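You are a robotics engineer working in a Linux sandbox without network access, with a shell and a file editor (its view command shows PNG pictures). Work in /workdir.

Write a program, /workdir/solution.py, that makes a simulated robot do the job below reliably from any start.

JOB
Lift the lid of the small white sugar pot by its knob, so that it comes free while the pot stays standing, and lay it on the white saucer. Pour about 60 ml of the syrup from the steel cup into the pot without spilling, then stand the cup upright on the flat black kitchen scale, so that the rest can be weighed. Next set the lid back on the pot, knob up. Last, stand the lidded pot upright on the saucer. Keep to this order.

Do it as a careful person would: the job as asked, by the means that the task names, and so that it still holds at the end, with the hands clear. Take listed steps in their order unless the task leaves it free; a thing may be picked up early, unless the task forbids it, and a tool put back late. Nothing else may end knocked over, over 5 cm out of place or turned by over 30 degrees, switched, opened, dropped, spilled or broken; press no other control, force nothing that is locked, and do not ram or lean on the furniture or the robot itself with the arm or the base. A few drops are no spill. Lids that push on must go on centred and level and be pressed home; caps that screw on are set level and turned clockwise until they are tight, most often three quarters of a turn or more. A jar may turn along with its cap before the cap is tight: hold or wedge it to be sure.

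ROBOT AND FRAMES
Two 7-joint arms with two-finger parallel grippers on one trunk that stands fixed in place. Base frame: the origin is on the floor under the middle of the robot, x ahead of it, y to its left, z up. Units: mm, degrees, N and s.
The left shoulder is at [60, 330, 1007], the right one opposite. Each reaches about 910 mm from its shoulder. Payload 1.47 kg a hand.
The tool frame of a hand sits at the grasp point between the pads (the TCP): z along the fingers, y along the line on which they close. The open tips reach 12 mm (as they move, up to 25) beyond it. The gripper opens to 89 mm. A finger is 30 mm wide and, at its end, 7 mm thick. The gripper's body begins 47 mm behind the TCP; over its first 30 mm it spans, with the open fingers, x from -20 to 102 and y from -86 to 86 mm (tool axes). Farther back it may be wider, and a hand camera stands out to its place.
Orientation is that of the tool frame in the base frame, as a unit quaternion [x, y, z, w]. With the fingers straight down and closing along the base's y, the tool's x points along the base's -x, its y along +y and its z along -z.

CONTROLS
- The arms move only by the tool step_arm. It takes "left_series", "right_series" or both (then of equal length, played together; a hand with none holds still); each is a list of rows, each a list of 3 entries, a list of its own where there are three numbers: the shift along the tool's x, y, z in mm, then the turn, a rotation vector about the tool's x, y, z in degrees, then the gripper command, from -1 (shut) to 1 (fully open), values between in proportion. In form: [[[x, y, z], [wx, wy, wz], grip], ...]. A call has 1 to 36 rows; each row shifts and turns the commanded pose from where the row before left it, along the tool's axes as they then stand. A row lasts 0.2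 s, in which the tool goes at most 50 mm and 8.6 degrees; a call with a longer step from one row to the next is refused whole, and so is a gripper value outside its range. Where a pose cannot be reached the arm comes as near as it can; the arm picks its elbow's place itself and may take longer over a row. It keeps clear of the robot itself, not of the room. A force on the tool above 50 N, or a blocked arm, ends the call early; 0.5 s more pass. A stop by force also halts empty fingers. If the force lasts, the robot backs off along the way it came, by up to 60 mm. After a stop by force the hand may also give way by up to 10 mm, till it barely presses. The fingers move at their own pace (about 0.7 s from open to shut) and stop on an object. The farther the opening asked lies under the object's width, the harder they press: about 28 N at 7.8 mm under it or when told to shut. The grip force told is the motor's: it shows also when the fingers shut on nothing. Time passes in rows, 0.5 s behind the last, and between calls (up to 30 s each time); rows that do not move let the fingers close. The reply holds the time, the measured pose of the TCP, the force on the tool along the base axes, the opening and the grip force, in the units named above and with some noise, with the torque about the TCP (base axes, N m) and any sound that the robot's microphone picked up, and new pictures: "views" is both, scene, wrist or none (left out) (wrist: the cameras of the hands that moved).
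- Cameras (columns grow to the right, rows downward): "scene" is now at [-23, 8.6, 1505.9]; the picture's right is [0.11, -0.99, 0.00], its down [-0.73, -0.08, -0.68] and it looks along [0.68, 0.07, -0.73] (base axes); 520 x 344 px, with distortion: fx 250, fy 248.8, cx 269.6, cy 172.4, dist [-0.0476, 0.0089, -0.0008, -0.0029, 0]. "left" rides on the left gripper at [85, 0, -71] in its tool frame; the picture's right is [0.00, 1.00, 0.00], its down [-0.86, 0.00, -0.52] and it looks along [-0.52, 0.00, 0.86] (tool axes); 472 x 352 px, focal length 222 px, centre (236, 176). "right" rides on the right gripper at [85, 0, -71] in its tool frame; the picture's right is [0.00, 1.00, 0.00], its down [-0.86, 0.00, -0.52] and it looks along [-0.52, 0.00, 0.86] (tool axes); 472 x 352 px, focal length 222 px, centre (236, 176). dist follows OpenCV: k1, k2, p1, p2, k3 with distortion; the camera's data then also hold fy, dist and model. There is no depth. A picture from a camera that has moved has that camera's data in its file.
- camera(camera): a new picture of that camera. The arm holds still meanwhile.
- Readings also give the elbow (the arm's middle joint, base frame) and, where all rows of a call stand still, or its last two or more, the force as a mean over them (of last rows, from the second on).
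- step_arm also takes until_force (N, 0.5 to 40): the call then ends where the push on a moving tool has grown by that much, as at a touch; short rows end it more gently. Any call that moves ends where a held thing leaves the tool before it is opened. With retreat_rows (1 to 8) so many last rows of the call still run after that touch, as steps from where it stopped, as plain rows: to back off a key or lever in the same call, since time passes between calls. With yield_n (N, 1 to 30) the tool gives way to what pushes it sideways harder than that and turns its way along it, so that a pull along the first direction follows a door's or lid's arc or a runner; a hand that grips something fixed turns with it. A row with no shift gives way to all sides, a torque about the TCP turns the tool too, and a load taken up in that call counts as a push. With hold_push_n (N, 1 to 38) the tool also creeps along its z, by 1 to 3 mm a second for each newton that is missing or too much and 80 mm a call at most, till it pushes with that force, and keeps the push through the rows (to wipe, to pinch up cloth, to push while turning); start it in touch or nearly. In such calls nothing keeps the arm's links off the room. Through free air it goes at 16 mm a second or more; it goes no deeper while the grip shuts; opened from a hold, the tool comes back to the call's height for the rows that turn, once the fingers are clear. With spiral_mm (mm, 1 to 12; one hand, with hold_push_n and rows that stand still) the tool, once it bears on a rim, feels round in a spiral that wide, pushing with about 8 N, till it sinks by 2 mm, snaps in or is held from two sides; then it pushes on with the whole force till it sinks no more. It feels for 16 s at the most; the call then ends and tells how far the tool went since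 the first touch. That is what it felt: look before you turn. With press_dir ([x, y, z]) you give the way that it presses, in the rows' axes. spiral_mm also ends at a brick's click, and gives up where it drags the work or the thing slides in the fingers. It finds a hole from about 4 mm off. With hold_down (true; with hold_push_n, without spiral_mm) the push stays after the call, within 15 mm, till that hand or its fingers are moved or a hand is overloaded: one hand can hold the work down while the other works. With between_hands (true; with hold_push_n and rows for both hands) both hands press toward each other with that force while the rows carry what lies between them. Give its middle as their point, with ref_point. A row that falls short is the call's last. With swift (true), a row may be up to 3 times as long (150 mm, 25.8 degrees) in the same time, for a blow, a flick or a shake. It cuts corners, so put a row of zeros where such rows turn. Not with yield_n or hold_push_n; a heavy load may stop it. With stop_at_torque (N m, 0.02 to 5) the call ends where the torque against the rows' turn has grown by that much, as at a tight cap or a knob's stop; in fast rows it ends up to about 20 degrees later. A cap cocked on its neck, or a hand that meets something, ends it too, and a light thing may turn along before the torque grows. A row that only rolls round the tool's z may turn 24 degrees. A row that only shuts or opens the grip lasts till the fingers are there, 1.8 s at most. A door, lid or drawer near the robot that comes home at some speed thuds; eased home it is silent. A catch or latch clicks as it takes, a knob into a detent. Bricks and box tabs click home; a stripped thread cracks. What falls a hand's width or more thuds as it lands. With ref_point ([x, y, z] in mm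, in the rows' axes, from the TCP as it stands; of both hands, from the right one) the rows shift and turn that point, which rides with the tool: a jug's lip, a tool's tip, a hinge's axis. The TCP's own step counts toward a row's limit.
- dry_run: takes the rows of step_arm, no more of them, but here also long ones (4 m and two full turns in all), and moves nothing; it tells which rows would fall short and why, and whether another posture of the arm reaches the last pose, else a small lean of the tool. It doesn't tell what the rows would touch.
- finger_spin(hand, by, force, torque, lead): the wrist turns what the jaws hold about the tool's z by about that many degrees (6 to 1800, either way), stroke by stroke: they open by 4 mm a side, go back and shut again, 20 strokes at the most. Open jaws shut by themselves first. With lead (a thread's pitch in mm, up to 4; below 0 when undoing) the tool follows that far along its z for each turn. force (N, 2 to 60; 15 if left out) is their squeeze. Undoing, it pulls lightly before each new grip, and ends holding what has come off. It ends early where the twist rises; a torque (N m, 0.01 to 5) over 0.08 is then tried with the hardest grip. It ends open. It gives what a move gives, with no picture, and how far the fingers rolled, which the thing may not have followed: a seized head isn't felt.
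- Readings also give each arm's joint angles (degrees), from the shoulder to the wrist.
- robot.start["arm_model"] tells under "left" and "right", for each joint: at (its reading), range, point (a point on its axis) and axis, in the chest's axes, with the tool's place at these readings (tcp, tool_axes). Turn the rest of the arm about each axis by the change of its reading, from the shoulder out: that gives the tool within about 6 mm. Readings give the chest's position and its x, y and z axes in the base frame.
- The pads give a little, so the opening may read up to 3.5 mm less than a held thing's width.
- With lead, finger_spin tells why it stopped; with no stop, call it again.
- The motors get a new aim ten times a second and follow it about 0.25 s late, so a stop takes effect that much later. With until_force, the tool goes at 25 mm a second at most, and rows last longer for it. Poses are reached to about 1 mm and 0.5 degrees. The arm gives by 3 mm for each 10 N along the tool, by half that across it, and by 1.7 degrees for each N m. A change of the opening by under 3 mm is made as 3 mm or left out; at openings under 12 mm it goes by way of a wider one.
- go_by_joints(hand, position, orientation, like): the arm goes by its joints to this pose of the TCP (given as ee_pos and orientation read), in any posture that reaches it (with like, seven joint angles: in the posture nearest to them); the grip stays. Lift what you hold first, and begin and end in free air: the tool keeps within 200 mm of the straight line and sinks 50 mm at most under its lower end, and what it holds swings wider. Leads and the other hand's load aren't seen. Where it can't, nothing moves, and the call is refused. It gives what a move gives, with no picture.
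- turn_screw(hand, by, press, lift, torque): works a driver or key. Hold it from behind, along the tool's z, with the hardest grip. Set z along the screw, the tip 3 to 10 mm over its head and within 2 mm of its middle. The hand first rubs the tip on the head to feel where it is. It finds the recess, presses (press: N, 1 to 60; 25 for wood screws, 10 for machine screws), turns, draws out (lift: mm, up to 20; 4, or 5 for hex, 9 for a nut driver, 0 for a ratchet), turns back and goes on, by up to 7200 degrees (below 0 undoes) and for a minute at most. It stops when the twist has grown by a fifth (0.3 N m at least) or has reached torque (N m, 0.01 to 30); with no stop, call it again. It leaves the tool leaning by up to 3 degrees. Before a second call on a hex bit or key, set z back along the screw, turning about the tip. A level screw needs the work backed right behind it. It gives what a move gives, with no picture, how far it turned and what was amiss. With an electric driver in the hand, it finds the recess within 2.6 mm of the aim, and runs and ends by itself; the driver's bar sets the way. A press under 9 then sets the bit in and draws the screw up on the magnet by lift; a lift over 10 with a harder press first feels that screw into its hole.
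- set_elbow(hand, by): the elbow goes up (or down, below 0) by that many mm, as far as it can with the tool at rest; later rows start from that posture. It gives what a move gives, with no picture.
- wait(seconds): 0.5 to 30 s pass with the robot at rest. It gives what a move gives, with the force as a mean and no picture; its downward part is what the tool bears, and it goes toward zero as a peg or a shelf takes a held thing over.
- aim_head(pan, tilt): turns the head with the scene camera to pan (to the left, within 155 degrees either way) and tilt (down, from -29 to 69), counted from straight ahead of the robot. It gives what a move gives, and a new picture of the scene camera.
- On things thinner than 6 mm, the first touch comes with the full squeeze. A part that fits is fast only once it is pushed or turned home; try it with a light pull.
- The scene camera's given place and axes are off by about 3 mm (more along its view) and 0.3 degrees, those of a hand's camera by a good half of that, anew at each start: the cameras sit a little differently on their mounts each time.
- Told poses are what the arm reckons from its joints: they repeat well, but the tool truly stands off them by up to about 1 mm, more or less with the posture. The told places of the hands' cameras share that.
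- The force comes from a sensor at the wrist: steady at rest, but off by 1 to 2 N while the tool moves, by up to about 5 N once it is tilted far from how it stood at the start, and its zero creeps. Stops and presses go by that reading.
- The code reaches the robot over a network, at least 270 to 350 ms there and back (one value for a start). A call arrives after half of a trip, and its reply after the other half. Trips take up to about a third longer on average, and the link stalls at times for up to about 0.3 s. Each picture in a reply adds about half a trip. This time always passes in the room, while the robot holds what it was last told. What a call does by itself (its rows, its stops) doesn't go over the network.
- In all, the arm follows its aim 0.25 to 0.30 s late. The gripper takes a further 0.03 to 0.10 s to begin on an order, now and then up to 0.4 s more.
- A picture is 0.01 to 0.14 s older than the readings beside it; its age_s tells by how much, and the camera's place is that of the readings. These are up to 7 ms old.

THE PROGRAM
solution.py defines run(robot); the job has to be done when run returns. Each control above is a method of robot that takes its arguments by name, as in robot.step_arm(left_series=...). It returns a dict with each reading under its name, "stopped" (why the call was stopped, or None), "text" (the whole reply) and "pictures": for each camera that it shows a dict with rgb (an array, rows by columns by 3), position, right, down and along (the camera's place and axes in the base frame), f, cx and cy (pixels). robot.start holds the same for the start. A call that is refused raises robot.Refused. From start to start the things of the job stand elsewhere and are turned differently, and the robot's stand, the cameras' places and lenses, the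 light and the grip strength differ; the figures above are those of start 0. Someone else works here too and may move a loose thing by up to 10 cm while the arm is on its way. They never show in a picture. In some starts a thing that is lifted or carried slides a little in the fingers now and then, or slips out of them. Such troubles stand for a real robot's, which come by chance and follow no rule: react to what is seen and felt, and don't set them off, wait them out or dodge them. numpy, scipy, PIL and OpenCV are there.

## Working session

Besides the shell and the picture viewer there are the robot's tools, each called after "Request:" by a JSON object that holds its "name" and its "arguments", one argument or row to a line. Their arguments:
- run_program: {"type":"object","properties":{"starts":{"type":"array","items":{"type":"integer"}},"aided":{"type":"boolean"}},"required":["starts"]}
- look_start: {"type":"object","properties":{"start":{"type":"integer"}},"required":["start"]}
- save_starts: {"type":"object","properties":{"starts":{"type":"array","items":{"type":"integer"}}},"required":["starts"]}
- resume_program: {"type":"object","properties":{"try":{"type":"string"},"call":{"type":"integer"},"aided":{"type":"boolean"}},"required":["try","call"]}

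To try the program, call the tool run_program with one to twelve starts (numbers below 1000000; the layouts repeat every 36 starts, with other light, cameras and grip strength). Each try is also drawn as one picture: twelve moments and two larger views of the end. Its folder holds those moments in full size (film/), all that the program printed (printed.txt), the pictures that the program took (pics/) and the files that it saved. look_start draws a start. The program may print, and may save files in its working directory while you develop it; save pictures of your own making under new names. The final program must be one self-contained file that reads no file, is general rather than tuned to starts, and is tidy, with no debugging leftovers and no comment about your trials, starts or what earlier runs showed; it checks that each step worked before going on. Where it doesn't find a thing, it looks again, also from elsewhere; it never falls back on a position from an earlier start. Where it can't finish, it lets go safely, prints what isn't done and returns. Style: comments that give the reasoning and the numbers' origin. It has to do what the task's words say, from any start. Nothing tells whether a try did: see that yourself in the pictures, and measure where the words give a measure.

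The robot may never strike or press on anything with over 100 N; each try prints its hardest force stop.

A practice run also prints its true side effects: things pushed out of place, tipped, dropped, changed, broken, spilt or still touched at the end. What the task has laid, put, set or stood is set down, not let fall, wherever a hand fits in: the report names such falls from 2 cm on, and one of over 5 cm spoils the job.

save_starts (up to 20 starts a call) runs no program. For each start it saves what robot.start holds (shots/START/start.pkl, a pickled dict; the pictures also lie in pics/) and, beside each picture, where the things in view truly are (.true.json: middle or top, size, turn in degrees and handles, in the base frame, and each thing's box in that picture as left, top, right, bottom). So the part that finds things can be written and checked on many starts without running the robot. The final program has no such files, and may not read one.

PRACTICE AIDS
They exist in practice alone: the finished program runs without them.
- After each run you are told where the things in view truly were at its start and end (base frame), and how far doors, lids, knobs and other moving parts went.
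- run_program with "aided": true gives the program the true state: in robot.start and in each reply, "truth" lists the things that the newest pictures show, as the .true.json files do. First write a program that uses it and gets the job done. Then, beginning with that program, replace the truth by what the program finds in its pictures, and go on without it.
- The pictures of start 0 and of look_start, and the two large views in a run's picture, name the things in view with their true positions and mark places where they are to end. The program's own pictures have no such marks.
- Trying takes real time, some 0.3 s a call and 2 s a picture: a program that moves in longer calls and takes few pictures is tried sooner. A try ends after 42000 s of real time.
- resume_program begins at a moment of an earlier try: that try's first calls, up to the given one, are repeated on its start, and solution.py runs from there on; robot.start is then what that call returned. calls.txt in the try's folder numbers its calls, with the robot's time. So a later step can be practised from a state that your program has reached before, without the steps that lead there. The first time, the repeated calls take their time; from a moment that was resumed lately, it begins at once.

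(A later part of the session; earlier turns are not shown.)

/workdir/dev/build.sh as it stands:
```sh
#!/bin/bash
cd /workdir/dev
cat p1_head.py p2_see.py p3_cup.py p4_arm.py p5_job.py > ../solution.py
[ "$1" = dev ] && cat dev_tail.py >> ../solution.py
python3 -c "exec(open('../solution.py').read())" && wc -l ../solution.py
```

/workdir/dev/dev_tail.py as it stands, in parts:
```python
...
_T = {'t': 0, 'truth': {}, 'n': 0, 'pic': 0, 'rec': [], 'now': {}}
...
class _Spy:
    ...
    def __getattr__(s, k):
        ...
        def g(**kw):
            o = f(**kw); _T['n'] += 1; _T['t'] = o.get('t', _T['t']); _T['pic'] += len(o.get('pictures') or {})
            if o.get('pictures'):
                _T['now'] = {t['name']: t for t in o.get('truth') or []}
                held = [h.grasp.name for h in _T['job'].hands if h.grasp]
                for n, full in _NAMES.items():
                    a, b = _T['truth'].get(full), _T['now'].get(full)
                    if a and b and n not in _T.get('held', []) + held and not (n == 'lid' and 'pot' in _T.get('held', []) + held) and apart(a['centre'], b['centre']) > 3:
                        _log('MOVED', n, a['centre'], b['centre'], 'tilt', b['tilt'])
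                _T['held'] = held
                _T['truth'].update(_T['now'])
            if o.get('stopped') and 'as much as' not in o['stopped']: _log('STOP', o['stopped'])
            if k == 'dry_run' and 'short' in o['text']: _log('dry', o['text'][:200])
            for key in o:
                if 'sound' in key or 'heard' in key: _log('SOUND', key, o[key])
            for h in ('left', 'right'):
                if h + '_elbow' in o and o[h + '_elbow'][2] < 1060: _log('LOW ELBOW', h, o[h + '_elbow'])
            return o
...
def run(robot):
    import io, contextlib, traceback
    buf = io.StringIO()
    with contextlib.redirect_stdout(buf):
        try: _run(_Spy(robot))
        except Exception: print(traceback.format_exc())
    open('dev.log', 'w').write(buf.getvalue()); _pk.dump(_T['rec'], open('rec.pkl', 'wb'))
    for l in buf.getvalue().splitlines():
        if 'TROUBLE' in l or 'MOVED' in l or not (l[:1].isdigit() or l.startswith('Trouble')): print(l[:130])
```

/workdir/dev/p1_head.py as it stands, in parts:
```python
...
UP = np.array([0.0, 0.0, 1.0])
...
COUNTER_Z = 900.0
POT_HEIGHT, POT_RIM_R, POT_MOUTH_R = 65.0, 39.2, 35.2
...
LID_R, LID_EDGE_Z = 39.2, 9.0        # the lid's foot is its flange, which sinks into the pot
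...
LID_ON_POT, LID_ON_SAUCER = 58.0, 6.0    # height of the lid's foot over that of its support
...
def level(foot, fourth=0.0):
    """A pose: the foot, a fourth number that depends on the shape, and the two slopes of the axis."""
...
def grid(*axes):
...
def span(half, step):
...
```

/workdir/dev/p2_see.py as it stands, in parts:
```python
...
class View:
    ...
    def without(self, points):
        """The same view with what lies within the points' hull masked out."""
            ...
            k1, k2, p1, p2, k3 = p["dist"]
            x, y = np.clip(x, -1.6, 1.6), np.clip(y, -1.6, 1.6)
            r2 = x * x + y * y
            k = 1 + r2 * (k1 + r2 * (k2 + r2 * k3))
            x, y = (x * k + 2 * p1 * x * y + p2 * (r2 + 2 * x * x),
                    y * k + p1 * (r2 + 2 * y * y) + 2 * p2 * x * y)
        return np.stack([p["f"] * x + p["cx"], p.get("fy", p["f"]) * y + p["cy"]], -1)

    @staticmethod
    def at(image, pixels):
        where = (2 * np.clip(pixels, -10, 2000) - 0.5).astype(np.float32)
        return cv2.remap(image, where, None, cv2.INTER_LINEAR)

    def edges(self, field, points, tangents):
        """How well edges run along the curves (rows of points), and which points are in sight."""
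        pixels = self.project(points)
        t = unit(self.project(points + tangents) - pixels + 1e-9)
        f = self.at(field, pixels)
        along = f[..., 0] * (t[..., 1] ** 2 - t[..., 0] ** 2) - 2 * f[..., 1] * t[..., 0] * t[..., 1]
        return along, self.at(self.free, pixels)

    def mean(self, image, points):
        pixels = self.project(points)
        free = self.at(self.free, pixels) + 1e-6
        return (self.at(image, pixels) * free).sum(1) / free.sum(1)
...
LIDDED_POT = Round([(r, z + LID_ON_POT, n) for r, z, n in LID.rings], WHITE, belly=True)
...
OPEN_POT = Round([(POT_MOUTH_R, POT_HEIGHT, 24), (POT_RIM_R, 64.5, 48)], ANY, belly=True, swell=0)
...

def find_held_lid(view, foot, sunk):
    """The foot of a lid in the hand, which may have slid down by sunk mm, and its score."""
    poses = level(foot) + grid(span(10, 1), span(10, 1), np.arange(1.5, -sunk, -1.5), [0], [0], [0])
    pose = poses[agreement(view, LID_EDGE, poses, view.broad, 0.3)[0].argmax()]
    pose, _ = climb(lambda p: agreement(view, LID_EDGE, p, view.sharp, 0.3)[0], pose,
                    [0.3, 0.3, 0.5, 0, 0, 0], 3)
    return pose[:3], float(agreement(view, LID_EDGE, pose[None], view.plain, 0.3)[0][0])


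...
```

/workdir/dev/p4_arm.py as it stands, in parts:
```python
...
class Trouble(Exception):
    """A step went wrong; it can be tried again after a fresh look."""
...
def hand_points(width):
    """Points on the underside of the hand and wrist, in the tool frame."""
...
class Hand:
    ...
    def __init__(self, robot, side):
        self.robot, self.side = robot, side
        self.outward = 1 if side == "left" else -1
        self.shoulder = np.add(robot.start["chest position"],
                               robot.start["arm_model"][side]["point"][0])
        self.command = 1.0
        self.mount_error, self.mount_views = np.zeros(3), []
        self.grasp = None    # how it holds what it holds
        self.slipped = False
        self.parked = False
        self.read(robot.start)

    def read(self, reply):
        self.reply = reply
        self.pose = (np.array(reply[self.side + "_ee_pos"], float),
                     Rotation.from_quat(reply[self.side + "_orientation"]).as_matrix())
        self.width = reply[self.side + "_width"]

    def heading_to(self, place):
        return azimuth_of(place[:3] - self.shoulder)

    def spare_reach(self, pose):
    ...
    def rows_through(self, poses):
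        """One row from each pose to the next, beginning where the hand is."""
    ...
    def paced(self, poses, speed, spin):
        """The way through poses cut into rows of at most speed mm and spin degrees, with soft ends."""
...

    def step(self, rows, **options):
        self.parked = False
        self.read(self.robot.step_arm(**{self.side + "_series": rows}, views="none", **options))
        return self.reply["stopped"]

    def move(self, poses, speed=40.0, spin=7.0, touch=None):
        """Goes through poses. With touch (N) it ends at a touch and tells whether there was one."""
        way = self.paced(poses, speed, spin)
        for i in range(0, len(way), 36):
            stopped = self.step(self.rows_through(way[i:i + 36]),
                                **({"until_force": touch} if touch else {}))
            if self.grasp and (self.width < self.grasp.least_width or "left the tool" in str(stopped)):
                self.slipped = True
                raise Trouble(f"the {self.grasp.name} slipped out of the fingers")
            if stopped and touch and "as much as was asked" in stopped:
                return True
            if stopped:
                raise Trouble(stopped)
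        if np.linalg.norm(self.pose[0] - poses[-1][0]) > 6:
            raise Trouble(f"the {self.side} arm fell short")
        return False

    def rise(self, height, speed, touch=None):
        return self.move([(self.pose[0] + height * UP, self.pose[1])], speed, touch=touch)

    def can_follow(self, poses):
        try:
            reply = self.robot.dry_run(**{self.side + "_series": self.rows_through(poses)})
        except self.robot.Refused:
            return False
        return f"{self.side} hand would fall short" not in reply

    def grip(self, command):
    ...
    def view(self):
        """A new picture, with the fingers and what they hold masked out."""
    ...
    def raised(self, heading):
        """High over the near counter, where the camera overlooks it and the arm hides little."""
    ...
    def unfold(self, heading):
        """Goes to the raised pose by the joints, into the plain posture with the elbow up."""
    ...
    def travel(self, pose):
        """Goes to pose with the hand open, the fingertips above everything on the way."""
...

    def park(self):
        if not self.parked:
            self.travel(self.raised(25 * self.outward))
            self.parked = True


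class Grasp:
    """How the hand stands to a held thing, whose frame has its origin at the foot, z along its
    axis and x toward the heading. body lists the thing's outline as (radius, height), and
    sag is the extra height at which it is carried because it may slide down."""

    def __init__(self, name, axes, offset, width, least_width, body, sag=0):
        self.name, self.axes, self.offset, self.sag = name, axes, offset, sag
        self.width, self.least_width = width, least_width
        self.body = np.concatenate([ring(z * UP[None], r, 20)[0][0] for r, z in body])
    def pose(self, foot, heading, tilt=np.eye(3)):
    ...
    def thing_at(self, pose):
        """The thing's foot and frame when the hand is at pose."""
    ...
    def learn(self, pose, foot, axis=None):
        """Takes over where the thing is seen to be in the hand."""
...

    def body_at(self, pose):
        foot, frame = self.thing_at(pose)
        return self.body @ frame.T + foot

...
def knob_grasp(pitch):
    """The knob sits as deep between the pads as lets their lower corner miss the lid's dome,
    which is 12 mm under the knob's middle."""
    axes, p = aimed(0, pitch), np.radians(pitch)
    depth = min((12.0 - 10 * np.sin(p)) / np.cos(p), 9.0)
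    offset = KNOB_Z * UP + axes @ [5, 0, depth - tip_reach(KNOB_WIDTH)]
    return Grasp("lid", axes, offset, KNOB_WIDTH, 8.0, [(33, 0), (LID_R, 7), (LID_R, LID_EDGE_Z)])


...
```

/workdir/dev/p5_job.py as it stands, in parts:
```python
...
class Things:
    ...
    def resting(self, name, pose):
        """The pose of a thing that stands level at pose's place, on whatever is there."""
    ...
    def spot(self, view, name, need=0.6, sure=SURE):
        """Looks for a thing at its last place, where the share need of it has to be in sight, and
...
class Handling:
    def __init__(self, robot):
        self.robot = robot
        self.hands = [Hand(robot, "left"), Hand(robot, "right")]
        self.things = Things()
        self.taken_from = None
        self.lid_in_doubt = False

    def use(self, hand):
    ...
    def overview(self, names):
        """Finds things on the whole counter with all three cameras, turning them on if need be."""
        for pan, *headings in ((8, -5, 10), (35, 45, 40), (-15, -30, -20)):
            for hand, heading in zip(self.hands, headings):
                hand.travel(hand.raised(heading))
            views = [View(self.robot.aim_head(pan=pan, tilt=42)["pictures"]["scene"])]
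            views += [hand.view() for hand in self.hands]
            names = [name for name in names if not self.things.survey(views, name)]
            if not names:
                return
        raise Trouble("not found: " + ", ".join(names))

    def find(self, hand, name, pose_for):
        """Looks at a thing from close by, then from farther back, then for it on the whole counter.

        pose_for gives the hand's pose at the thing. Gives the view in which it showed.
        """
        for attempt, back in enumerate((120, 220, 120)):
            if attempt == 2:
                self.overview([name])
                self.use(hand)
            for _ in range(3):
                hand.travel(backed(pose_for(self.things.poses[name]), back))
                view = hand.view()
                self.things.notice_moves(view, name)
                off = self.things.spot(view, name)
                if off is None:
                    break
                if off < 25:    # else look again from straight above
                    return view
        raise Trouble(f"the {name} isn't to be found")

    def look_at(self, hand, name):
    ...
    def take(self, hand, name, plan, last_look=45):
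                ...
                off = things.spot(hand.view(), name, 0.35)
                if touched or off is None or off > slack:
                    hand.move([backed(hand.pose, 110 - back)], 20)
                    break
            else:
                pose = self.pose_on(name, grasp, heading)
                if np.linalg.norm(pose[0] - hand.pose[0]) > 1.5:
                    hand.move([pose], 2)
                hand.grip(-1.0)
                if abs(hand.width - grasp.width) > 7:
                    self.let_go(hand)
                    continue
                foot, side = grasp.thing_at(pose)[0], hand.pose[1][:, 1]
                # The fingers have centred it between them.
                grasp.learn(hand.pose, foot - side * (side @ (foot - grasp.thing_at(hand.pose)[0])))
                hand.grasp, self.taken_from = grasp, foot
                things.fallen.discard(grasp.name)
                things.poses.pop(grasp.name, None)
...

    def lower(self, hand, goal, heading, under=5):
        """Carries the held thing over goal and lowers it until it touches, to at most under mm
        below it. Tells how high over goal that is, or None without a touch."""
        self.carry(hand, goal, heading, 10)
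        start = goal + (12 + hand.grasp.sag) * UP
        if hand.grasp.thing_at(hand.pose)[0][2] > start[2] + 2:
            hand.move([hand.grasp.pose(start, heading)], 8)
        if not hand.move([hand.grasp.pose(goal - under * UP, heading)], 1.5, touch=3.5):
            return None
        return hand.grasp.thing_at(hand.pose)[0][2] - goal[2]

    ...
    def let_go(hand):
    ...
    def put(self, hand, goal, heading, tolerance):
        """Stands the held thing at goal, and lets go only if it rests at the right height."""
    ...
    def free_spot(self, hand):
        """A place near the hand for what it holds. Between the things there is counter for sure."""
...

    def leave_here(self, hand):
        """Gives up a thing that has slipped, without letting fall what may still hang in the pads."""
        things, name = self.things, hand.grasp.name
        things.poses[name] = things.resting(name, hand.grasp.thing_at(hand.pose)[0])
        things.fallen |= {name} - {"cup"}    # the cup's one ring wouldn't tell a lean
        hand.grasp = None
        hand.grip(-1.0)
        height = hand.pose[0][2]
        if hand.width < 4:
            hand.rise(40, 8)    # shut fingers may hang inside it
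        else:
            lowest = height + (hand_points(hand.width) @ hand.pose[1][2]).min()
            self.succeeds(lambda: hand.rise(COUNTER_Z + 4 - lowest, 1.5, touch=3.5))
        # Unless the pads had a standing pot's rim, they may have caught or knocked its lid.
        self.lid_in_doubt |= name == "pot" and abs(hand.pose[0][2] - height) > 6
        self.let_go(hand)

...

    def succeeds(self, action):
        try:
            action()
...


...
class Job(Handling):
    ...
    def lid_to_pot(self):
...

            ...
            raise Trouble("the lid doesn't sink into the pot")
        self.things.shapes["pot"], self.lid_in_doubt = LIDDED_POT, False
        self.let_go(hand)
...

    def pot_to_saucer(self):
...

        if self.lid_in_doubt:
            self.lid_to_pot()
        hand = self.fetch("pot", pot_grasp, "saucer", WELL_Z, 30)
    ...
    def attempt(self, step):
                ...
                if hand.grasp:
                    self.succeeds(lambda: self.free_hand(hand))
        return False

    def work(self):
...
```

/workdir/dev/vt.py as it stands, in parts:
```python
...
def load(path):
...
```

View /tmp/a.png

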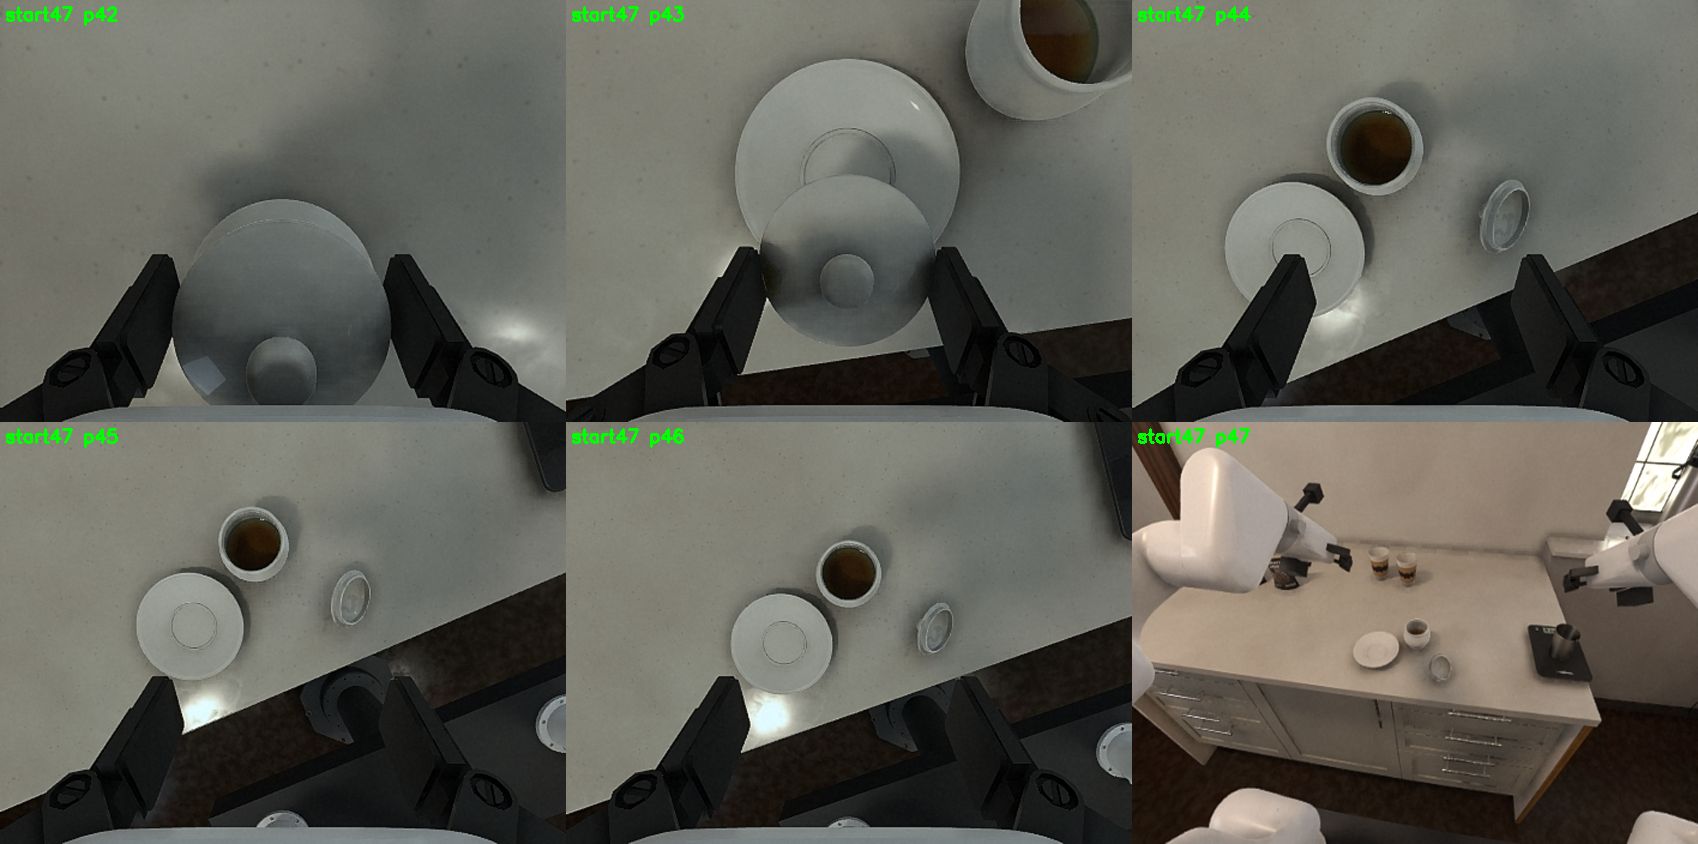

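```bash
cd /workdir/dev; python3 - <<'E'
import pickle,numpy as np
s=pickle.load(open('/workdir/shots/0/start.pkl','rb'))
m=s['arm_model']['left']
for k,v in m.items(): print(k,np.round(v,2).tolist() if not isinstance(v,str) else v)
E
for d in ../runs/01[24]*; do echo $(basename $d) $(grep -o "take [a-z]* [a-z]* .* q \[[^]]*\]" $d/dev.log | sed -E 's/take (.)[a-z]* ([a-z]*) .* q/\1\2/; s/\.[0-9]//g; s/, /,/g'); done
```

```text
at [55.55, -28.58, -18.81, 89.25, -10.07, 117.62, -145.84]
range [[-175.0, 175.0], [-116.0, 118.0], [-175.0, 175.0], [-3.0, 181.0], [-175.0, 175.0], [-95.0, 178.0], [-175.0, 175.0]]
point [[60.0, 330.0, 0.0], [60.0, 330.0, 0.0], [-19.3, 445.6, 257.3], [19.4, 419.2, 281.1], [248.5, 279.7, 507.7], [248.5, 279.7, 507.7], [311.5, 237.0, 410.8]]
axis [[0.0, 0.0, -1.0], [0.82, 0.57, 0.0], [0.27, -0.39, -0.88], [0.62, 0.77, -0.15], [-0.73, 0.5, -0.46], [0.56, 0.83, 0.0], [-0.0, 0.0, 1.0]]
012_start2 llid [3,11,4,105,-0,37,0] lcup [18,-23,2,166,7,-7,-5] llid [-125,-13,115,120,22,30,-15] lpot [-121,-26,122,107,36,36,-24]
012_start34 llid [-16,-62,-8,163,-11,53,9] lcup [-12,5,-2,136,-8,-7,8] llid [-5,-100,-43,166,-67,95,52] lpot [24,-77,-42,165,-58,70,43]
012_start43 llid [10,-7,8,127,2,34,-2] lcup [16,19,3,118,-8,-2,7] llid [92,-23,-91,124,-42,34,29] lpot [104,-15,-83,129,-30,30,22]
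012_start44 llid [5,10,-2,106,0,38,-0] lcup [16,9,2,130,-9,-5,7] llid [-5,33,-19,84,16,39,-10] llid [6,23,-10,100,-56,46,92] lpot [-3,15,8,109,-3,30,2]
012_start46 llid [14,35,5,70,-4,49,1] lcup [0,45,36,95,-18,-8,-13] llid [6,33,-17,82,14,40,-8] lpot [24,38,-8,73,7,43,-4]
012_start6 llid [11,1,12,118,-0,35,1] lcup [23,45,10,75,-18,15,12] llid [9,14,-5,110,2,30,-1] lpot [17,6,6,121,-1,27,0]
014_start2 llid [3,11,3,104,-0,40,0] lcup [16,-25,4,165,7,-5,-4] llid [-123,-12,112,120,21,30,-15] lpot [-44,26,58,105,-36,38,23]
014_start44 llid [5,10,-1,104,0,40,0] lcup [15,8,4,130,-2,-4,1]
014_start47 llid [15,24,14,85,-8,45,4] rcup [16,16,2,120,-9,-1,7] llid [2,-9,6,136,2,27,-1] lpot [15,28,13,88,-9,39,5]
014_start49 llid [11,5,11,111,-2,38,1] lcup [19,17,23,115,41,6,-54] llid [38,0,-39,126,0,28,-0] lpot [44,10,-23,114,7,30,-5]
014_start5 llid [14,1,15,115,-1,37,0] lcup [33,7,11,130,-29,-3,25] llid [-2,-24,2,150,1,28,-1] lpot [14,6,15,119,-4,29,3]
014_start50 llid [5,11,2,103,-0,40,0] lcup [15,-3,22,144,24,-7,-20] llid [-154,-39,129,84,41,46,-23] lpot [-119,-26,121,105,36,38,-23]
014_start51 llid [11,-3,13,121,1,36,-0] lcup [21,36,8,89,-17,10,13] llid [4,-22,-8,148,-5,28,3] lpot [19,1,5,125,-1,28,1]
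014_start52 llid [6,22,5,88,-3,44,1] lcup [23,1,12,139,5,-6,-4] llid [-2,-8,7,135,2,27,-1] lpot [3,26,9,92,-7,37,4]Traceback (most recent call last):
  File "<stdin>", line 4, in <module>
    return _wrapfunc(a, 'round', decimals=decimals, out=out)
    return _wrapit(obj, method, *args, **kwds)
    result = getattr(arr, method)(*args, **kwds)
numpy._core._exceptions._UFuncOutputCastingError: Cannot cast ufunc 'multiply' output from dtype('float64') to dtype('bool') with casting rule 'same_kind'
```

```bash
cd /workdir/dev; python3 - <<'E'
s=open('p4_arm.py').read()
s=s.replace('''        self.slipped = False
        self.parked = False
''','''        self.slipped = False
        self.tare = 0.0      # the upward force that it read before it took that
        self.parked = False
''')
s=s.replace('''        self.reply = reply
''','').replace('''        self.width = reply[self.side + "_width"]
''','''        self.width = reply[self.side + "_width"]
        self.force = reply[self.side + "_wrist_force"][2]
        self.joints = reply[self.side + "_joint angles"]
        return reply
''')
old=s[s.index('    def step(self'):s.index('    def rise(')]
new='''    def step(self, rows, **options):
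        """Plays rows, and tells why they were stopped, if they were."""
        self.parked = False
        reply = self.robot.step_arm(**{self.side + "_series": rows}, views="none", **options)
        return self.read(reply)["stopped"] or ""

    def move(self, poses, speed=40.0, spin=7.0, touch=None):
        """Goes through poses. With touch (N) it ends at a touch and tells whether there was one."""
        way, grasp = self.paced(poses, speed, spin), self.grasp
        # If the pot slips, the pads close on its lid and no stop is told. So it is carried in short
        # calls, and weighed once the pads have come down to the rim's width: it pulls with 3 to 4 N.
        weigh = grasp and grasp.name == "pot" and not touch
        count = 3 if weigh else 36
        for i in range(0, len(way), count):
            stopped = self.step(self.rows_through(way[i:i + count]),
                                **({"until_force": touch} if touch else {}))
            if grasp and ("left the tool" in stopped or self.width < grasp.least_width
                          or weigh and self.width < 2 * POT_RIM_R + 3 and not self.bears_pot()):
                self.slipped = True
                raise Trouble(f"the {grasp.name} slipped out of the fingers")
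            if touch and "as much as was asked" in stopped:
                return True
            if stopped:
                raise Trouble(stopped)
        if np.linalg.norm(self.pose[0] - poses[-1][0]) > 6:
            raise Trouble(f"the {self.side} arm fell short")
        return False

    def bears_pot(self):
        return self.tare - self.force > 1.8

'''
s=s.replace(old,new)
old=s[s.index('    def park(self):'):s.index('class Grasp')]
new='''    def wound_up(self):
        """The posture that the arm picks drifts, and may wind its rolling joints to their ends."""
        return np.abs(self.joints[2::2]).max() > 60

    def withdraw(self, heading):
        """Goes to the raised pose, in the plain posture."""
        try:
            self.travel(self.raised(heading))
        except Trouble:
            return self.unfold(heading)
        if self.wound_up():
            self.unfold(heading)

    def park(self):
        if not self.parked:
            self.withdraw(25 * self.outward)
            self.parked = True


LID_BODY = [(33, 0), (LID_R, 7), (LID_R, LID_EDGE_Z)]


'''
s=s.replace(old,new).replace('KNOB_WIDTH, 8.0, [(33, 0), (LID_R, 7), (LID_R, LID_EDGE_Z)])','KNOB_WIDTH, 8.0, LID_BODY)')
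s=s.replace('''    def body_at(self, pose):''','''    def of_lid_alone(self):
        """What is left of the pot's grasp when the pot has dropped from under its lid. By then,
        the lid has gone down with it by some 20 mm, to the pads' tips."""
        return Grasp("lid", self.axes, self.offset - (LID_ON_POT - 20) * UP, 2 * LID_R,
                     self.least_width, LID_BODY)

    def body_at(self, pose):''')
open('p4_arm.py','w').write(s)

s=open('p5_job.py').read()
s=s.replace("                hand.travel(hand.raised(heading))\n","                hand.withdraw(heading)\n")
s=s.replace('''        for attempt, back in enumerate((120, 220, 120)):''','''        if hand.wound_up():
            hand.withdraw(0)
        for attempt, back in enumerate((120, 220, 120)):''')
s=s.replace('''                hand.grip(-1.0)
                if abs''','''                hand.tare = hand.force
                hand.grip(-1.0)
                if abs''')
s=s.replace("        self.lid_in_doubt = False\n","")
s=s.replace('self.things.shapes["pot"], self.lid_in_doubt = LIDDED_POT, False','self.things.shapes["pot"] = LIDDED_POT')
s=s.replace("        if self.lid_in_doubt:\n",'        if "lid" in self.things.poses:    # it has come off in a slip\n')
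old=s[s.index('    @staticmethod\n    def measure_held_lid'):s.index('    def lower(')]
new='''    @staticmethod
    def measure_held_lid(hand, view):
        """Takes over where the lid, or the pot under it, now sits in the fingers."""
        rise, heights = {"lid": (0, (-8, 8)), "pot": (LID_ON_POT, (-25, 2))}[hand.grasp.name]
        foot, score = find_held_lid(view, hand.grasp.thing_at(hand.pose)[0] + rise * UP, heights)
        if score > 0.45:
            hand.grasp.learn(hand.pose, foot - rise * UP)

'''
s=s.replace(old,new)
old=s[s.index('    def leave_here'):s.index('    def succeeds')]
new='''    def note_fall(self, hand):
        """Enters the held thing as standing under the hand, perhaps leaning."""
        things, name = self.things, hand.grasp.name
        things.poses[name] = things.resting(name, hand.grasp.thing_at(hand.pose)[0])
        things.fallen |= {name} - {"cup"}    # the cup's one ring wouldn't tell a lean

    def keep_lid_alone(self, hand):
        """After the pot has slipped: if its lid has come off in the pads, goes on holding that."""
        things, pot_hold = self.things, hand.grasp
        if pot_hold.name != "pot" or hand.width < pot_hold.least_width or hand.bears_pot():
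            return
        self.note_fall(hand)
        hand.grasp, view = pot_hold.of_lid_alone(), hand.view()
        self.measure_held_lid(hand, view)
        if hand.grasp.thing_at(hand.pose)[0][2] < things.foot("pot")[2] + POT_HEIGHT - 2:
            hand.grasp = pot_hold    # the flange is still in the pot
        else:
            things.shapes["pot"], hand.slipped = OPEN_POT, False
            things.spot(view.without(hand.grasp.body_at(hand.pose)), "pot", 0.4)

    def leave_here(self, hand):
        """Gives a thing up where it is, without letting fall what may still hang in the pads."""
        self.note_fall(hand)
        hand.grasp = None
        hand.grip(-1.0)
        if hand.width < 4:
            hand.rise(40, 8)    # shut fingers may hang inside it
        else:
            lowest = hand.pose[0][2] + (hand_points(hand.width) @ hand.pose[1][2]).min()
            self.succeeds(lambda: hand.rise(COUNTER_Z + 4 - lowest, 1.5, touch=3.5))
        self.let_go(hand)

    def free_hand(self, hand):
        """After trouble: sets down what the hand has, and looks where things have come to rest."""
        names = {hand.grasp.name}
        if hand.slipped:
            self.keep_lid_alone(hand)
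            names.add(hand.grasp.name)
        if not hand.slipped:
            place = self.free_spot(hand)
            self.succeeds(lambda: self.put(hand, place, hand.heading_to(place), 20))
        if hand.grasp:
            self.leave_here(hand)
        for name in sorted(names, reverse=True):    # the pot first, to tell the lid from it
            self.look_at(hand, name)

'''
s=s.replace(old,new)
s=s.replace('''                    self.succeeds(lambda: self.free_hand(hand))
''','''                    self.succeeds(lambda: self.free_hand(hand))
                self.succeeds(hand.park)
''')
open('p5_job.py','w').write(s)

s=open('p2_see.py').read()
s=s.replace('''def find_held_lid(view, foot, sunk):
    """The foot of a lid in the hand, which may have slid down by sunk mm, and its score."""
    poses = level(foot) + grid(span(10, 1), span(10, 1), np.arange(1.5, -sunk, -1.5), [0], [0], [0])
''','''def find_held_lid(view, foot, heights):
    """The foot of a lid in the hand, sought in a range of heights about foot, and its score."""
    poses = level(foot) + grid(span(12, 1), span(12, 1), np.arange(*heights, 1.5), [0], [0], [0])
''')
open('p2_see.py','w').write(s)

s=open('dev_tail.py').read()
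s=s.replace("_S = {}\n","_S = {}\n_wrap(Hand, 'read', lambda r, h, rep: setattr(h, 'reply', rep))\n")
s=s.replace("            for key in o:\n","            if k in ('step_arm', 'go_by_joints'):\n                h = kw.get('hand') or ('left' if 'left_series' in kw else 'right'); _T.setdefault('q', []).append(f\"c{_T['n']} {h[0]} {[round(v) for v in o[h + '_ee_pos']]} q {[round(v) for v in o[h + '_joint angles']]} w {o[h + '_width']} F {o[h + '_wrist_force']}\" + ' UNFOLD' * (k != 'step_arm'))\n            for key in o:\n")
s=s.replace("    open('dev.log', 'w')","    open('q.log', 'w').write('\\n'.join(_T.get('q', []))); open('dev.log', 'w')")
open('dev_tail.py','w').write(s)
E
./build.sh dev; grep -n "reply" p4_arm.py p5_job.py
```

```text
1514 ../solution.py
p4_arm.py:52:    def read(self, reply):
p4_arm.py:53:        self.pose = (np.array(reply[self.side + "_ee_pos"], float),
p4_arm.py:54:                     Rotation.from_quat(reply[self.side + "_orientation"]).as_matrix())
p4_arm.py:55:        self.width = reply[self.side + "_width"]
p4_arm.py:56:        self.force = reply[self.side + "_wrist_force"][2]
p4_arm.py:57:        self.joints = reply[self.side + "_joint angles"]
p4_arm.py:58:        return reply
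p4_arm.py:91:        reply = self.robot.step_arm(**{self.side + "_series": rows}, views="none", **options)
p4_arm.py:92:        return self.read(reply)["stopped"] or ""
p4_arm.py:124:            reply = self.robot.dry_run(**{self.side + "_series": self.rows_through(poses)})
p4_arm.py:127:        return f"{self.side} hand would fall short" not in reply
```

```bash
cd /workdir/dev; sed -i 's/hand would fall short" not in reply$/hand would fall short" not in reply["text"]/' p4_arm.py; ./build.sh dev
```

```text
1514 ../solution.py
```

Request:
{"name": "run_program", "arguments": {
  "starts": [44,47,53,54,56,58,59,61],
  "aided": true
}}

```text
start 44: the program ran to its end; ended at 542 s after 307 calls; force stops 0; side effects: none; picture: runs/015_start44/film.png
truly, at the start (base frame, mm): sugar bowl lid middle [680.0, 289.0, 976.0], turned 0.0 degrees; saucer middle [728.0, 576.0, 910.0], turned -59.0 degrees; steel grounds cup middle [638.0, 118.0, 943.0], turned 107.0 degrees; sugar bowl middle [680.0, 289.0, 932.0], turned 0.0 degrees; kitchen scale pan top [612.0, -81.0, 918.0], turned 90.0 degrees; kitchen scale middle [630.0, -81.0, 909.0], turned 90.0 degrees
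truly, at the end (base frame, mm): sugar bowl lid middle [689.0, 253.0, 976.0], turned -5.0 degrees; saucer middle [728.0, 576.0, 910.0], turned -59.0 degrees; steel grounds cup middle [612.0, -81.0, 961.0], turned 91.0 degrees; sugar bowl middle [689.0, 253.0, 932.0], turned -18.0 degrees; kitchen scale pan top [612.0, -81.0, 918.0], turned 90.0 degrees
truly, parts that move: kitchen scale tare button slides from 0 (shut) to 2 (open) mm: -0 at the start, -0 to -0 on the way, -0 at the end; top near back drawers near drawer slides from 0 (shut) to 475 (open) mm: 0 at the start, 0 to 0 on the way, 0 at the end; second near back drawers near drawer slides from 0 (shut) to 475 (open) mm: 0 at the start, 0 to 0 on the way, 0 at the end
212s c110 p34 TROUBLE the pot slipped out of the fingers
224s c113 p35 TROUBLE the left arm fell short
333s c173 p50 MOVED pot [680.0, 312.0, 932.0] [682.0, 308.0, 932.0] tilt 0
333s c173 p50 MOVED lid [682.0, 309.0, 981.0] [683.0, 305.0, 981.0] tilt 10
345s c181 p53 MOVED pot [682.0, 308.0, 932.0] [683.0, 303.0, 932.0] tilt 0
345s c181 p53 MOVED lid [683.0, 305.0, 981.0] [684.0, 301.0, 981.0] tilt 9
356s c189 p56 MOVED pot [683.0, 303.0, 932.0] [684.0, 300.0, 932.0] tilt 0
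356s c189 p56 MOVED lid [684.0, 301.0, 981.0] [685.0, 297.0, 981.0] tilt 9
368s c197 p59 MOVED lid [685.0, 297.0, 981.0] [686.0, 294.0, 981.0] tilt 9
371s c198 p59 TROUBLE couldn't take the pot
388s c209 p63 MOVED pot [684.0, 297.0, 932.0] [685.0, 292.0, 932.0] tilt 0
388s c209 p63 MOVED lid [686.0, 294.0, 981.0] [687.0, 290.0, 981.0] tilt 9
400s c217 p66 MOVED pot [685.0, 292.0, 932.0] [686.0, 288.0, 932.0] tilt 0
400s c217 p66 MOVED lid [686.0, 290.0, 981.0] [688.0, 285.0, 981.0] tilt 9
412s c225 p69 MOVED pot [686.0, 287.0, 932.0] [687.0, 283.0, 932.0] tilt 0
412s c225 p69 MOVED lid [687.0, 284.0, 981.0] [688.0, 281.0, 981.0] tilt 9
426s c234 p72 TROUBLE couldn't take the pot
443s c245 p76 MOVED pot [687.0, 281.0, 932.0] [688.0, 277.0, 932.0] tilt 0
443s c245 p76 MOVED lid [688.0, 279.0, 981.0] [689.0, 274.0, 981.0] tilt 9
455s c253 p79 MOVED pot [688.0, 277.0, 932.0] [688.0, 273.0, 932.0] tilt 0
455s c253 p79 MOVED lid [689.0, 274.0, 981.0] [689.0, 270.0, 981.0] tilt 9
467s c261 p82 MOVED pot [688.0, 273.0, 932.0] [689.0, 268.0, 932.0] tilt 0
467s c261 p82 MOVED lid [689.0, 270.0, 981.0] [690.0, 266.0, 981.0] tilt 9
478s c269 p85 MOVED pot [689.0, 268.0, 932.0] [689.0, 263.0, 932.0] tilt 0
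478s c269 p85 MOVED lid [690.0, 266.0, 981.0] [690.0, 260.0, 981.0] tilt 9
482s c270 p85 TROUBLE couldn't take the pot
500s c281 p89 MOVED pot [689.0, 263.0, 932.0] [690.0, 260.0, 932.0] tilt 0
511s c289 p92 MOVED pot [690.0, 260.0, 932.0] [690.0, 254.0, 932.0] tilt 0
511s c289 p92 MOVED lid [690.0, 257.0, 981.0] [691.0, 251.0, 981.0] tilt 9
538s c306 p98 TROUBLE couldn't take the pot
Not done: standing the pot on the saucer

start 47: the program ran to its end; ended at 369 s after 192 calls; force stops 0; side effects: none; picture: runs/015_start47/film.png
truly, at the start (base frame, mm): sugar bowl lid middle [680.0, 25.0, 976.0], turned 0.0 degrees; saucer middle [553.0, 254.0, 910.0], turned -174.0 degrees; steel grounds cup middle [685.0, -102.0, 943.0], turned -40.0 degrees; sugar bowl middle [680.0, 25.0, 932.0], turned 0.0 degrees; kitchen scale pan top [612.0, -345.0, 918.0], turned 90.0 degrees
truly, at the end (base frame, mm): sugar bowl lid middle [553.0, 254.0, 982.0], turned 15.0 degrees; saucer middle [553.0, 254.0, 910.0], turned -174.0 degrees; steel grounds cup middle [615.0, -344.0, 961.0], turned -55.0 degrees; sugar bowl middle [554.0, 254.0, 939.0], turned 20.0 degrees; kitchen scale pan top [612.0, -345.0, 918.0], turned 90.0 degrees; kitchen scale middle [630.0, -345.0, 909.0], turned 90.0 degrees
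truly, parts that move: kitchen scale tare button slides from 0 (shut) to 2 (open) mm: -0 at the start, -0 to -0 on the way, -0 at the end; top near back drawers near drawer slides from 0 (shut) to 475 (open) mm: 0 at the start, 0 to 0 on the way, 0 at the end; second near back drawers near drawer slides from 0 (shut) to 475 (open) mm: 0 at the start, 0 to 0 on the way, 0 at the end
200s c101 p31 TROUBLE the right arm fell short
Done, with about 62 ml poured.

start 53: the program ran to its end; ended at 238 s after 135 calls; force stops 0; side effects: none; picture: runs/015_start53/film.png
truly, at the start (base frame, mm): sugar bowl lid middle [599.0, 50.0, 976.0], turned 0.0 degrees; saucer middle [615.0, 325.0, 910.0], turned 7.0 degrees; steel grounds cup middle [511.0, -151.0, 943.0], turned 30.0 degrees; sugar bowl middle [599.0, 50.0, 932.0], turned 0.0 degrees; kitchen scale pan top [531.0, -320.0, 918.0], turned 90.0 degrees; kitchen scale middle [549.0, -320.0, 909.0], turned 90.0 degrees; kitchen scale tare button middle [635.0, -265.0, 919.0], slid to -0.0 (shut 0.0, open 2.0)
truly, at the end (base frame, mm): sugar bowl lid middle [616.0, 325.0, 982.0], turned 27.0 degrees; saucer middle [615.0, 325.0, 910.0], turned 7.0 degrees; steel grounds cup middle [532.0, -323.0, 961.0], turned 22.0 degrees; sugar bowl middle [615.0, 325.0, 939.0], turned 27.0 degrees; kitchen scale pan top [531.0, -320.0, 918.0], turned 90.0 degrees; kitchen scale middle [549.0, -320.0, 909.0], turned 90.0 degrees
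truly, parts that move: kitchen scale tare button slides from 0 (shut) to 2 (open) mm: -0 at the start, -0 to -0 on the way, -0 at the end; top near back drawers near drawer slides from 0 (shut) to 475 (open) mm: 0 at the start, 0 to 0 on the way, 0 at the end; second near back drawers near drawer slides from 0 (shut) to 475 (open) mm: 0 at the start, 0 to 0 on the way, 0 at the end
Done, with about 60 ml poured.

start 54: the program ran to its end; ended at 277 s after 139 calls; force stops 0; side effects: none; picture: runs/015_start54/film.png
truly, at the start (base frame, mm): sugar bowl lid middle [680.0, 262.0, 976.0], turned 0.0 degrees; saucer middle [670.0, 430.0, 910.0], turned -165.0 degrees; steel grounds cup middle [655.0, 58.0, 943.0], turned -141.0 degrees; sugar bowl middle [680.0, 262.0, 932.0], turned 0.0 degrees; kitchen scale pan top [612.0, -108.0, 918.0], turned 90.0 degrees; kitchen scale middle [630.0, -108.0, 909.0], turned 90.0 degrees; kitchen scale tare button middle [716.0, -53.0, 919.0], slid to -0.0 (shut 0.0, open 2.0)
truly, at the end (base frame, mm): sugar bowl lid middle [671.0, 431.0, 982.0], turned 16.0 degrees; saucer middle [670.0, 430.0, 910.0], turned -165.0 degrees; steel grounds cup middle [612.0, -108.0, 961.0], turned -123.0 degrees; sugar bowl middle [672.0, 430.0, 939.0], turned 15.0 degrees; kitchen scale pan top [612.0, -108.0, 918.0], turned 90.0 degrees
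truly, parts that move: kitchen scale tare button slides from 0 (shut) to 2 (open) mm: -0 at the start, -0 to -0 on the way, -0 at the end; top near back drawers near drawer slides from 0 (shut) to 475 (open) mm: 0 at the start, 0 to 0 on the way, 0 at the end; second near back drawers near drawer slides from 0 (shut) to 475 (open) mm: 0 at the start, 0 to 0 on the way, 0 at the end
Done, with about 64 ml poured.

start 56: the program ran to its end; ended at 270 s after 137 calls; force stops 0; side effects: none; picture: runs/015_start56/film.png
truly, at the start (base frame, mm): sugar bowl lid middle [598.0, 100.0, 976.0], turned 0.0 degrees; saucer middle [685.0, 335.0, 910.0], turned -28.0 degrees; steel grounds cup middle [737.0, -101.0, 943.0], turned -10.0 degrees; sugar bowl middle [598.0, 100.0, 932.0], turned 0.0 degrees; kitchen scale pan top [530.0, -270.0, 918.0], turned 90.0 degrees
truly, at the end (base frame, mm): sugar bowl lid middle [686.0, 335.0, 982.0], turned 23.0 degrees; saucer middle [685.0, 335.0, 910.0], turned -28.0 degrees; steel grounds cup middle [529.0, -270.0, 961.0], turned -29.0 degrees; sugar bowl middle [686.0, 335.0, 939.0], turned 23.0 degrees; kitchen scale pan top [530.0, -270.0, 918.0], turned 90.0 degrees; kitchen scale middle [548.0, -270.0, 909.0], turned 90.0 degrees
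truly, parts that move: kitchen scale tare button slides from 0 (shut) to 2 (open) mm: -0 at the start, -0 to -0 on the way, -0 at the end; top near back drawers near drawer slides from 0 (shut) to 475 (open) mm: 0 at the start, 0 to 0 on the way, 0 at the end; second near back drawers near drawer slides from 0 (shut) to 475 (open) mm: 0 at the start, 0 to 0 on the way, 0 at the end
Done, with about 56 ml poured.

start 58: the program ran to its end; ended at 436 s after 240 calls; force stops 0; side effects: none; picture: runs/015_start58/film.png
truly, at the start (base frame, mm): sugar bowl lid middle [580.0, 50.0, 976.0], turned 0.0 degrees; saucer middle [591.0, 323.0, 910.0], turned 86.0 degrees; steel grounds cup middle [558.0, -128.0, 943.0], turned 123.0 degrees; sugar bowl middle [580.0, 50.0, 932.0], turned 0.0 degrees; kitchen scale pan top [512.0, -320.0, 918.0], turned 90.0 degrees; kitchen scale middle [530.0, -320.0, 909.0], turned 90.0 degrees; kitchen scale tare button middle [616.0, -265.0, 919.0], slid to -0.0 (shut 0.0, open 2.0)
truly, at the end (base frame, mm): sugar bowl lid middle [590.0, 323.0, 982.0], turned 23.0 degrees; saucer middle [591.0, 323.0, 910.0], turned 86.0 degrees; steel grounds cup middle [515.0, -322.0, 961.0], turned 111.0 degrees; sugar bowl middle [590.0, 323.0, 939.0], turned 23.0 degrees; kitchen scale pan top [512.0, -320.0, 918.0], turned 90.0 degrees; kitchen scale middle [530.0, -320.0, 909.0], turned 90.0 degrees; kitchen scale tare button middle [616.0, -265.0, 919.0], slid to -0.0 (shut 0.0, open 2.0)
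truly, parts that move: kitchen scale tare button slides from 0 (shut) to 2 (open) mm: -0 at the start, -0 to -0 on the way, -0 at the end; top near back drawers near drawer slides from 0 (shut) to 475 (open) mm: 0 at the start, 0 to 0 on the way, 0 at the end; second near back drawers near drawer slides from 0 (shut) to 475 (open) mm: 0 at the start, 0 to 0 on the way, 0 at the end
243s c124 p36 TROUBLE the lid doesn't sink into the pot
348s c187 p49 TROUBLE the pot doesn't come to rest where it should
358s c194 p49 TROUBLE the pot slipped out of the fingers
Done, with about 61 ml poured.

start 59: the program ran to its end; ended at 232 s after 130 calls; force stops 0; side effects: none; picture: runs/015_start59/film.png
truly, at the start (base frame, mm): sugar bowl lid middle [579.0, 150.0, 976.0], turned 0.0 degrees; saucer middle [494.0, 325.0, 910.0], turned 128.0 degrees; steel grounds cup middle [793.0, -76.0, 943.0], turned -99.0 degrees; sugar bowl middle [579.0, 150.0, 932.0], turned 0.0 degrees; kitchen scale pan top [511.0, -220.0, 918.0], turned 90.0 degrees; kitchen scale middle [529.0, -220.0, 909.0], turned 90.0 degrees; kitchen scale tare button middle [615.0, -165.0, 919.0], slid to -0.0 (shut 0.0, open 2.0)
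truly, at the end (base frame, mm): sugar bowl lid middle [494.0, 324.0, 982.0], turned 17.0 degrees; saucer middle [494.0, 325.0, 910.0], turned 128.0 degrees; steel grounds cup middle [510.0, -221.0, 961.0], turned -121.0 degrees; sugar bowl middle [494.0, 325.0, 939.0], turned 18.0 degrees; kitchen scale pan top [511.0, -220.0, 918.0], turned 90.0 degrees
truly, parts that move: kitchen scale tare button slides from 0 (shut) to 2 (open) mm: -0 at the start, -0 to -0 on the way, -0 at the end; top near back drawers near drawer slides from 0 (shut) to 475 (open) mm: 0 at the start, 0 to 0 on the way, 0 at the end; second near back drawers near drawer slides from 0 (shut) to 475 (open) mm: 0 at the start, 0 to 0 on the way, 0 at the end
Done, with about 61 ml poured.

start 61: the program ran to its end; ended at 256 s after 139 calls; force stops 0; side effects: none; picture: runs/015_start61/film.png
truly, at the start (base frame, mm): sugar bowl lid middle [580.0, 150.0, 976.0], turned 0.0 degrees; saucer middle [542.0, 369.0, 910.0], turned 85.0 degrees; steel grounds cup middle [714.0, -51.0, 943.0], turned -129.0 degrees; sugar bowl middle [580.0, 150.0, 932.0], turned 0.0 degrees; kitchen scale pan top [512.0, -220.0, 918.0], turned 90.0 degrees; kitchen scale middle [530.0, -220.0, 909.0], turned 90.0 degrees; kitchen scale tare button middle [616.0, -165.0, 919.0], slid to -0.0 (shut 0.0, open 2.0)
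truly, at the end (base frame, mm): sugar bowl lid middle [543.0, 369.0, 982.0], turned 23.0 degrees; saucer middle [542.0, 369.0, 910.0], turned 85.0 degrees; steel grounds cup middle [514.0, -221.0, 961.0], turned -152.0 degrees; sugar bowl middle [543.0, 370.0, 939.0], turned 24.0 degrees; kitchen scale pan top [512.0, -220.0, 918.0], turned 90.0 degrees
truly, parts that move: kitchen scale tare button slides from 0 (shut) to 2 (open) mm: -0 at the start, -0 to -0 on the way, -0 at the end; top near back drawers near drawer slides from 0 (shut) to 475 (open) mm: 0 at the start, 0 to 0 on the way, 0 at the end; second near back drawers near drawer slides from 0 (shut) to 475 (open) mm: 0 at the start, 0 to 0 on the way, 0 at the end
Done, with about 58 ml poured.
```

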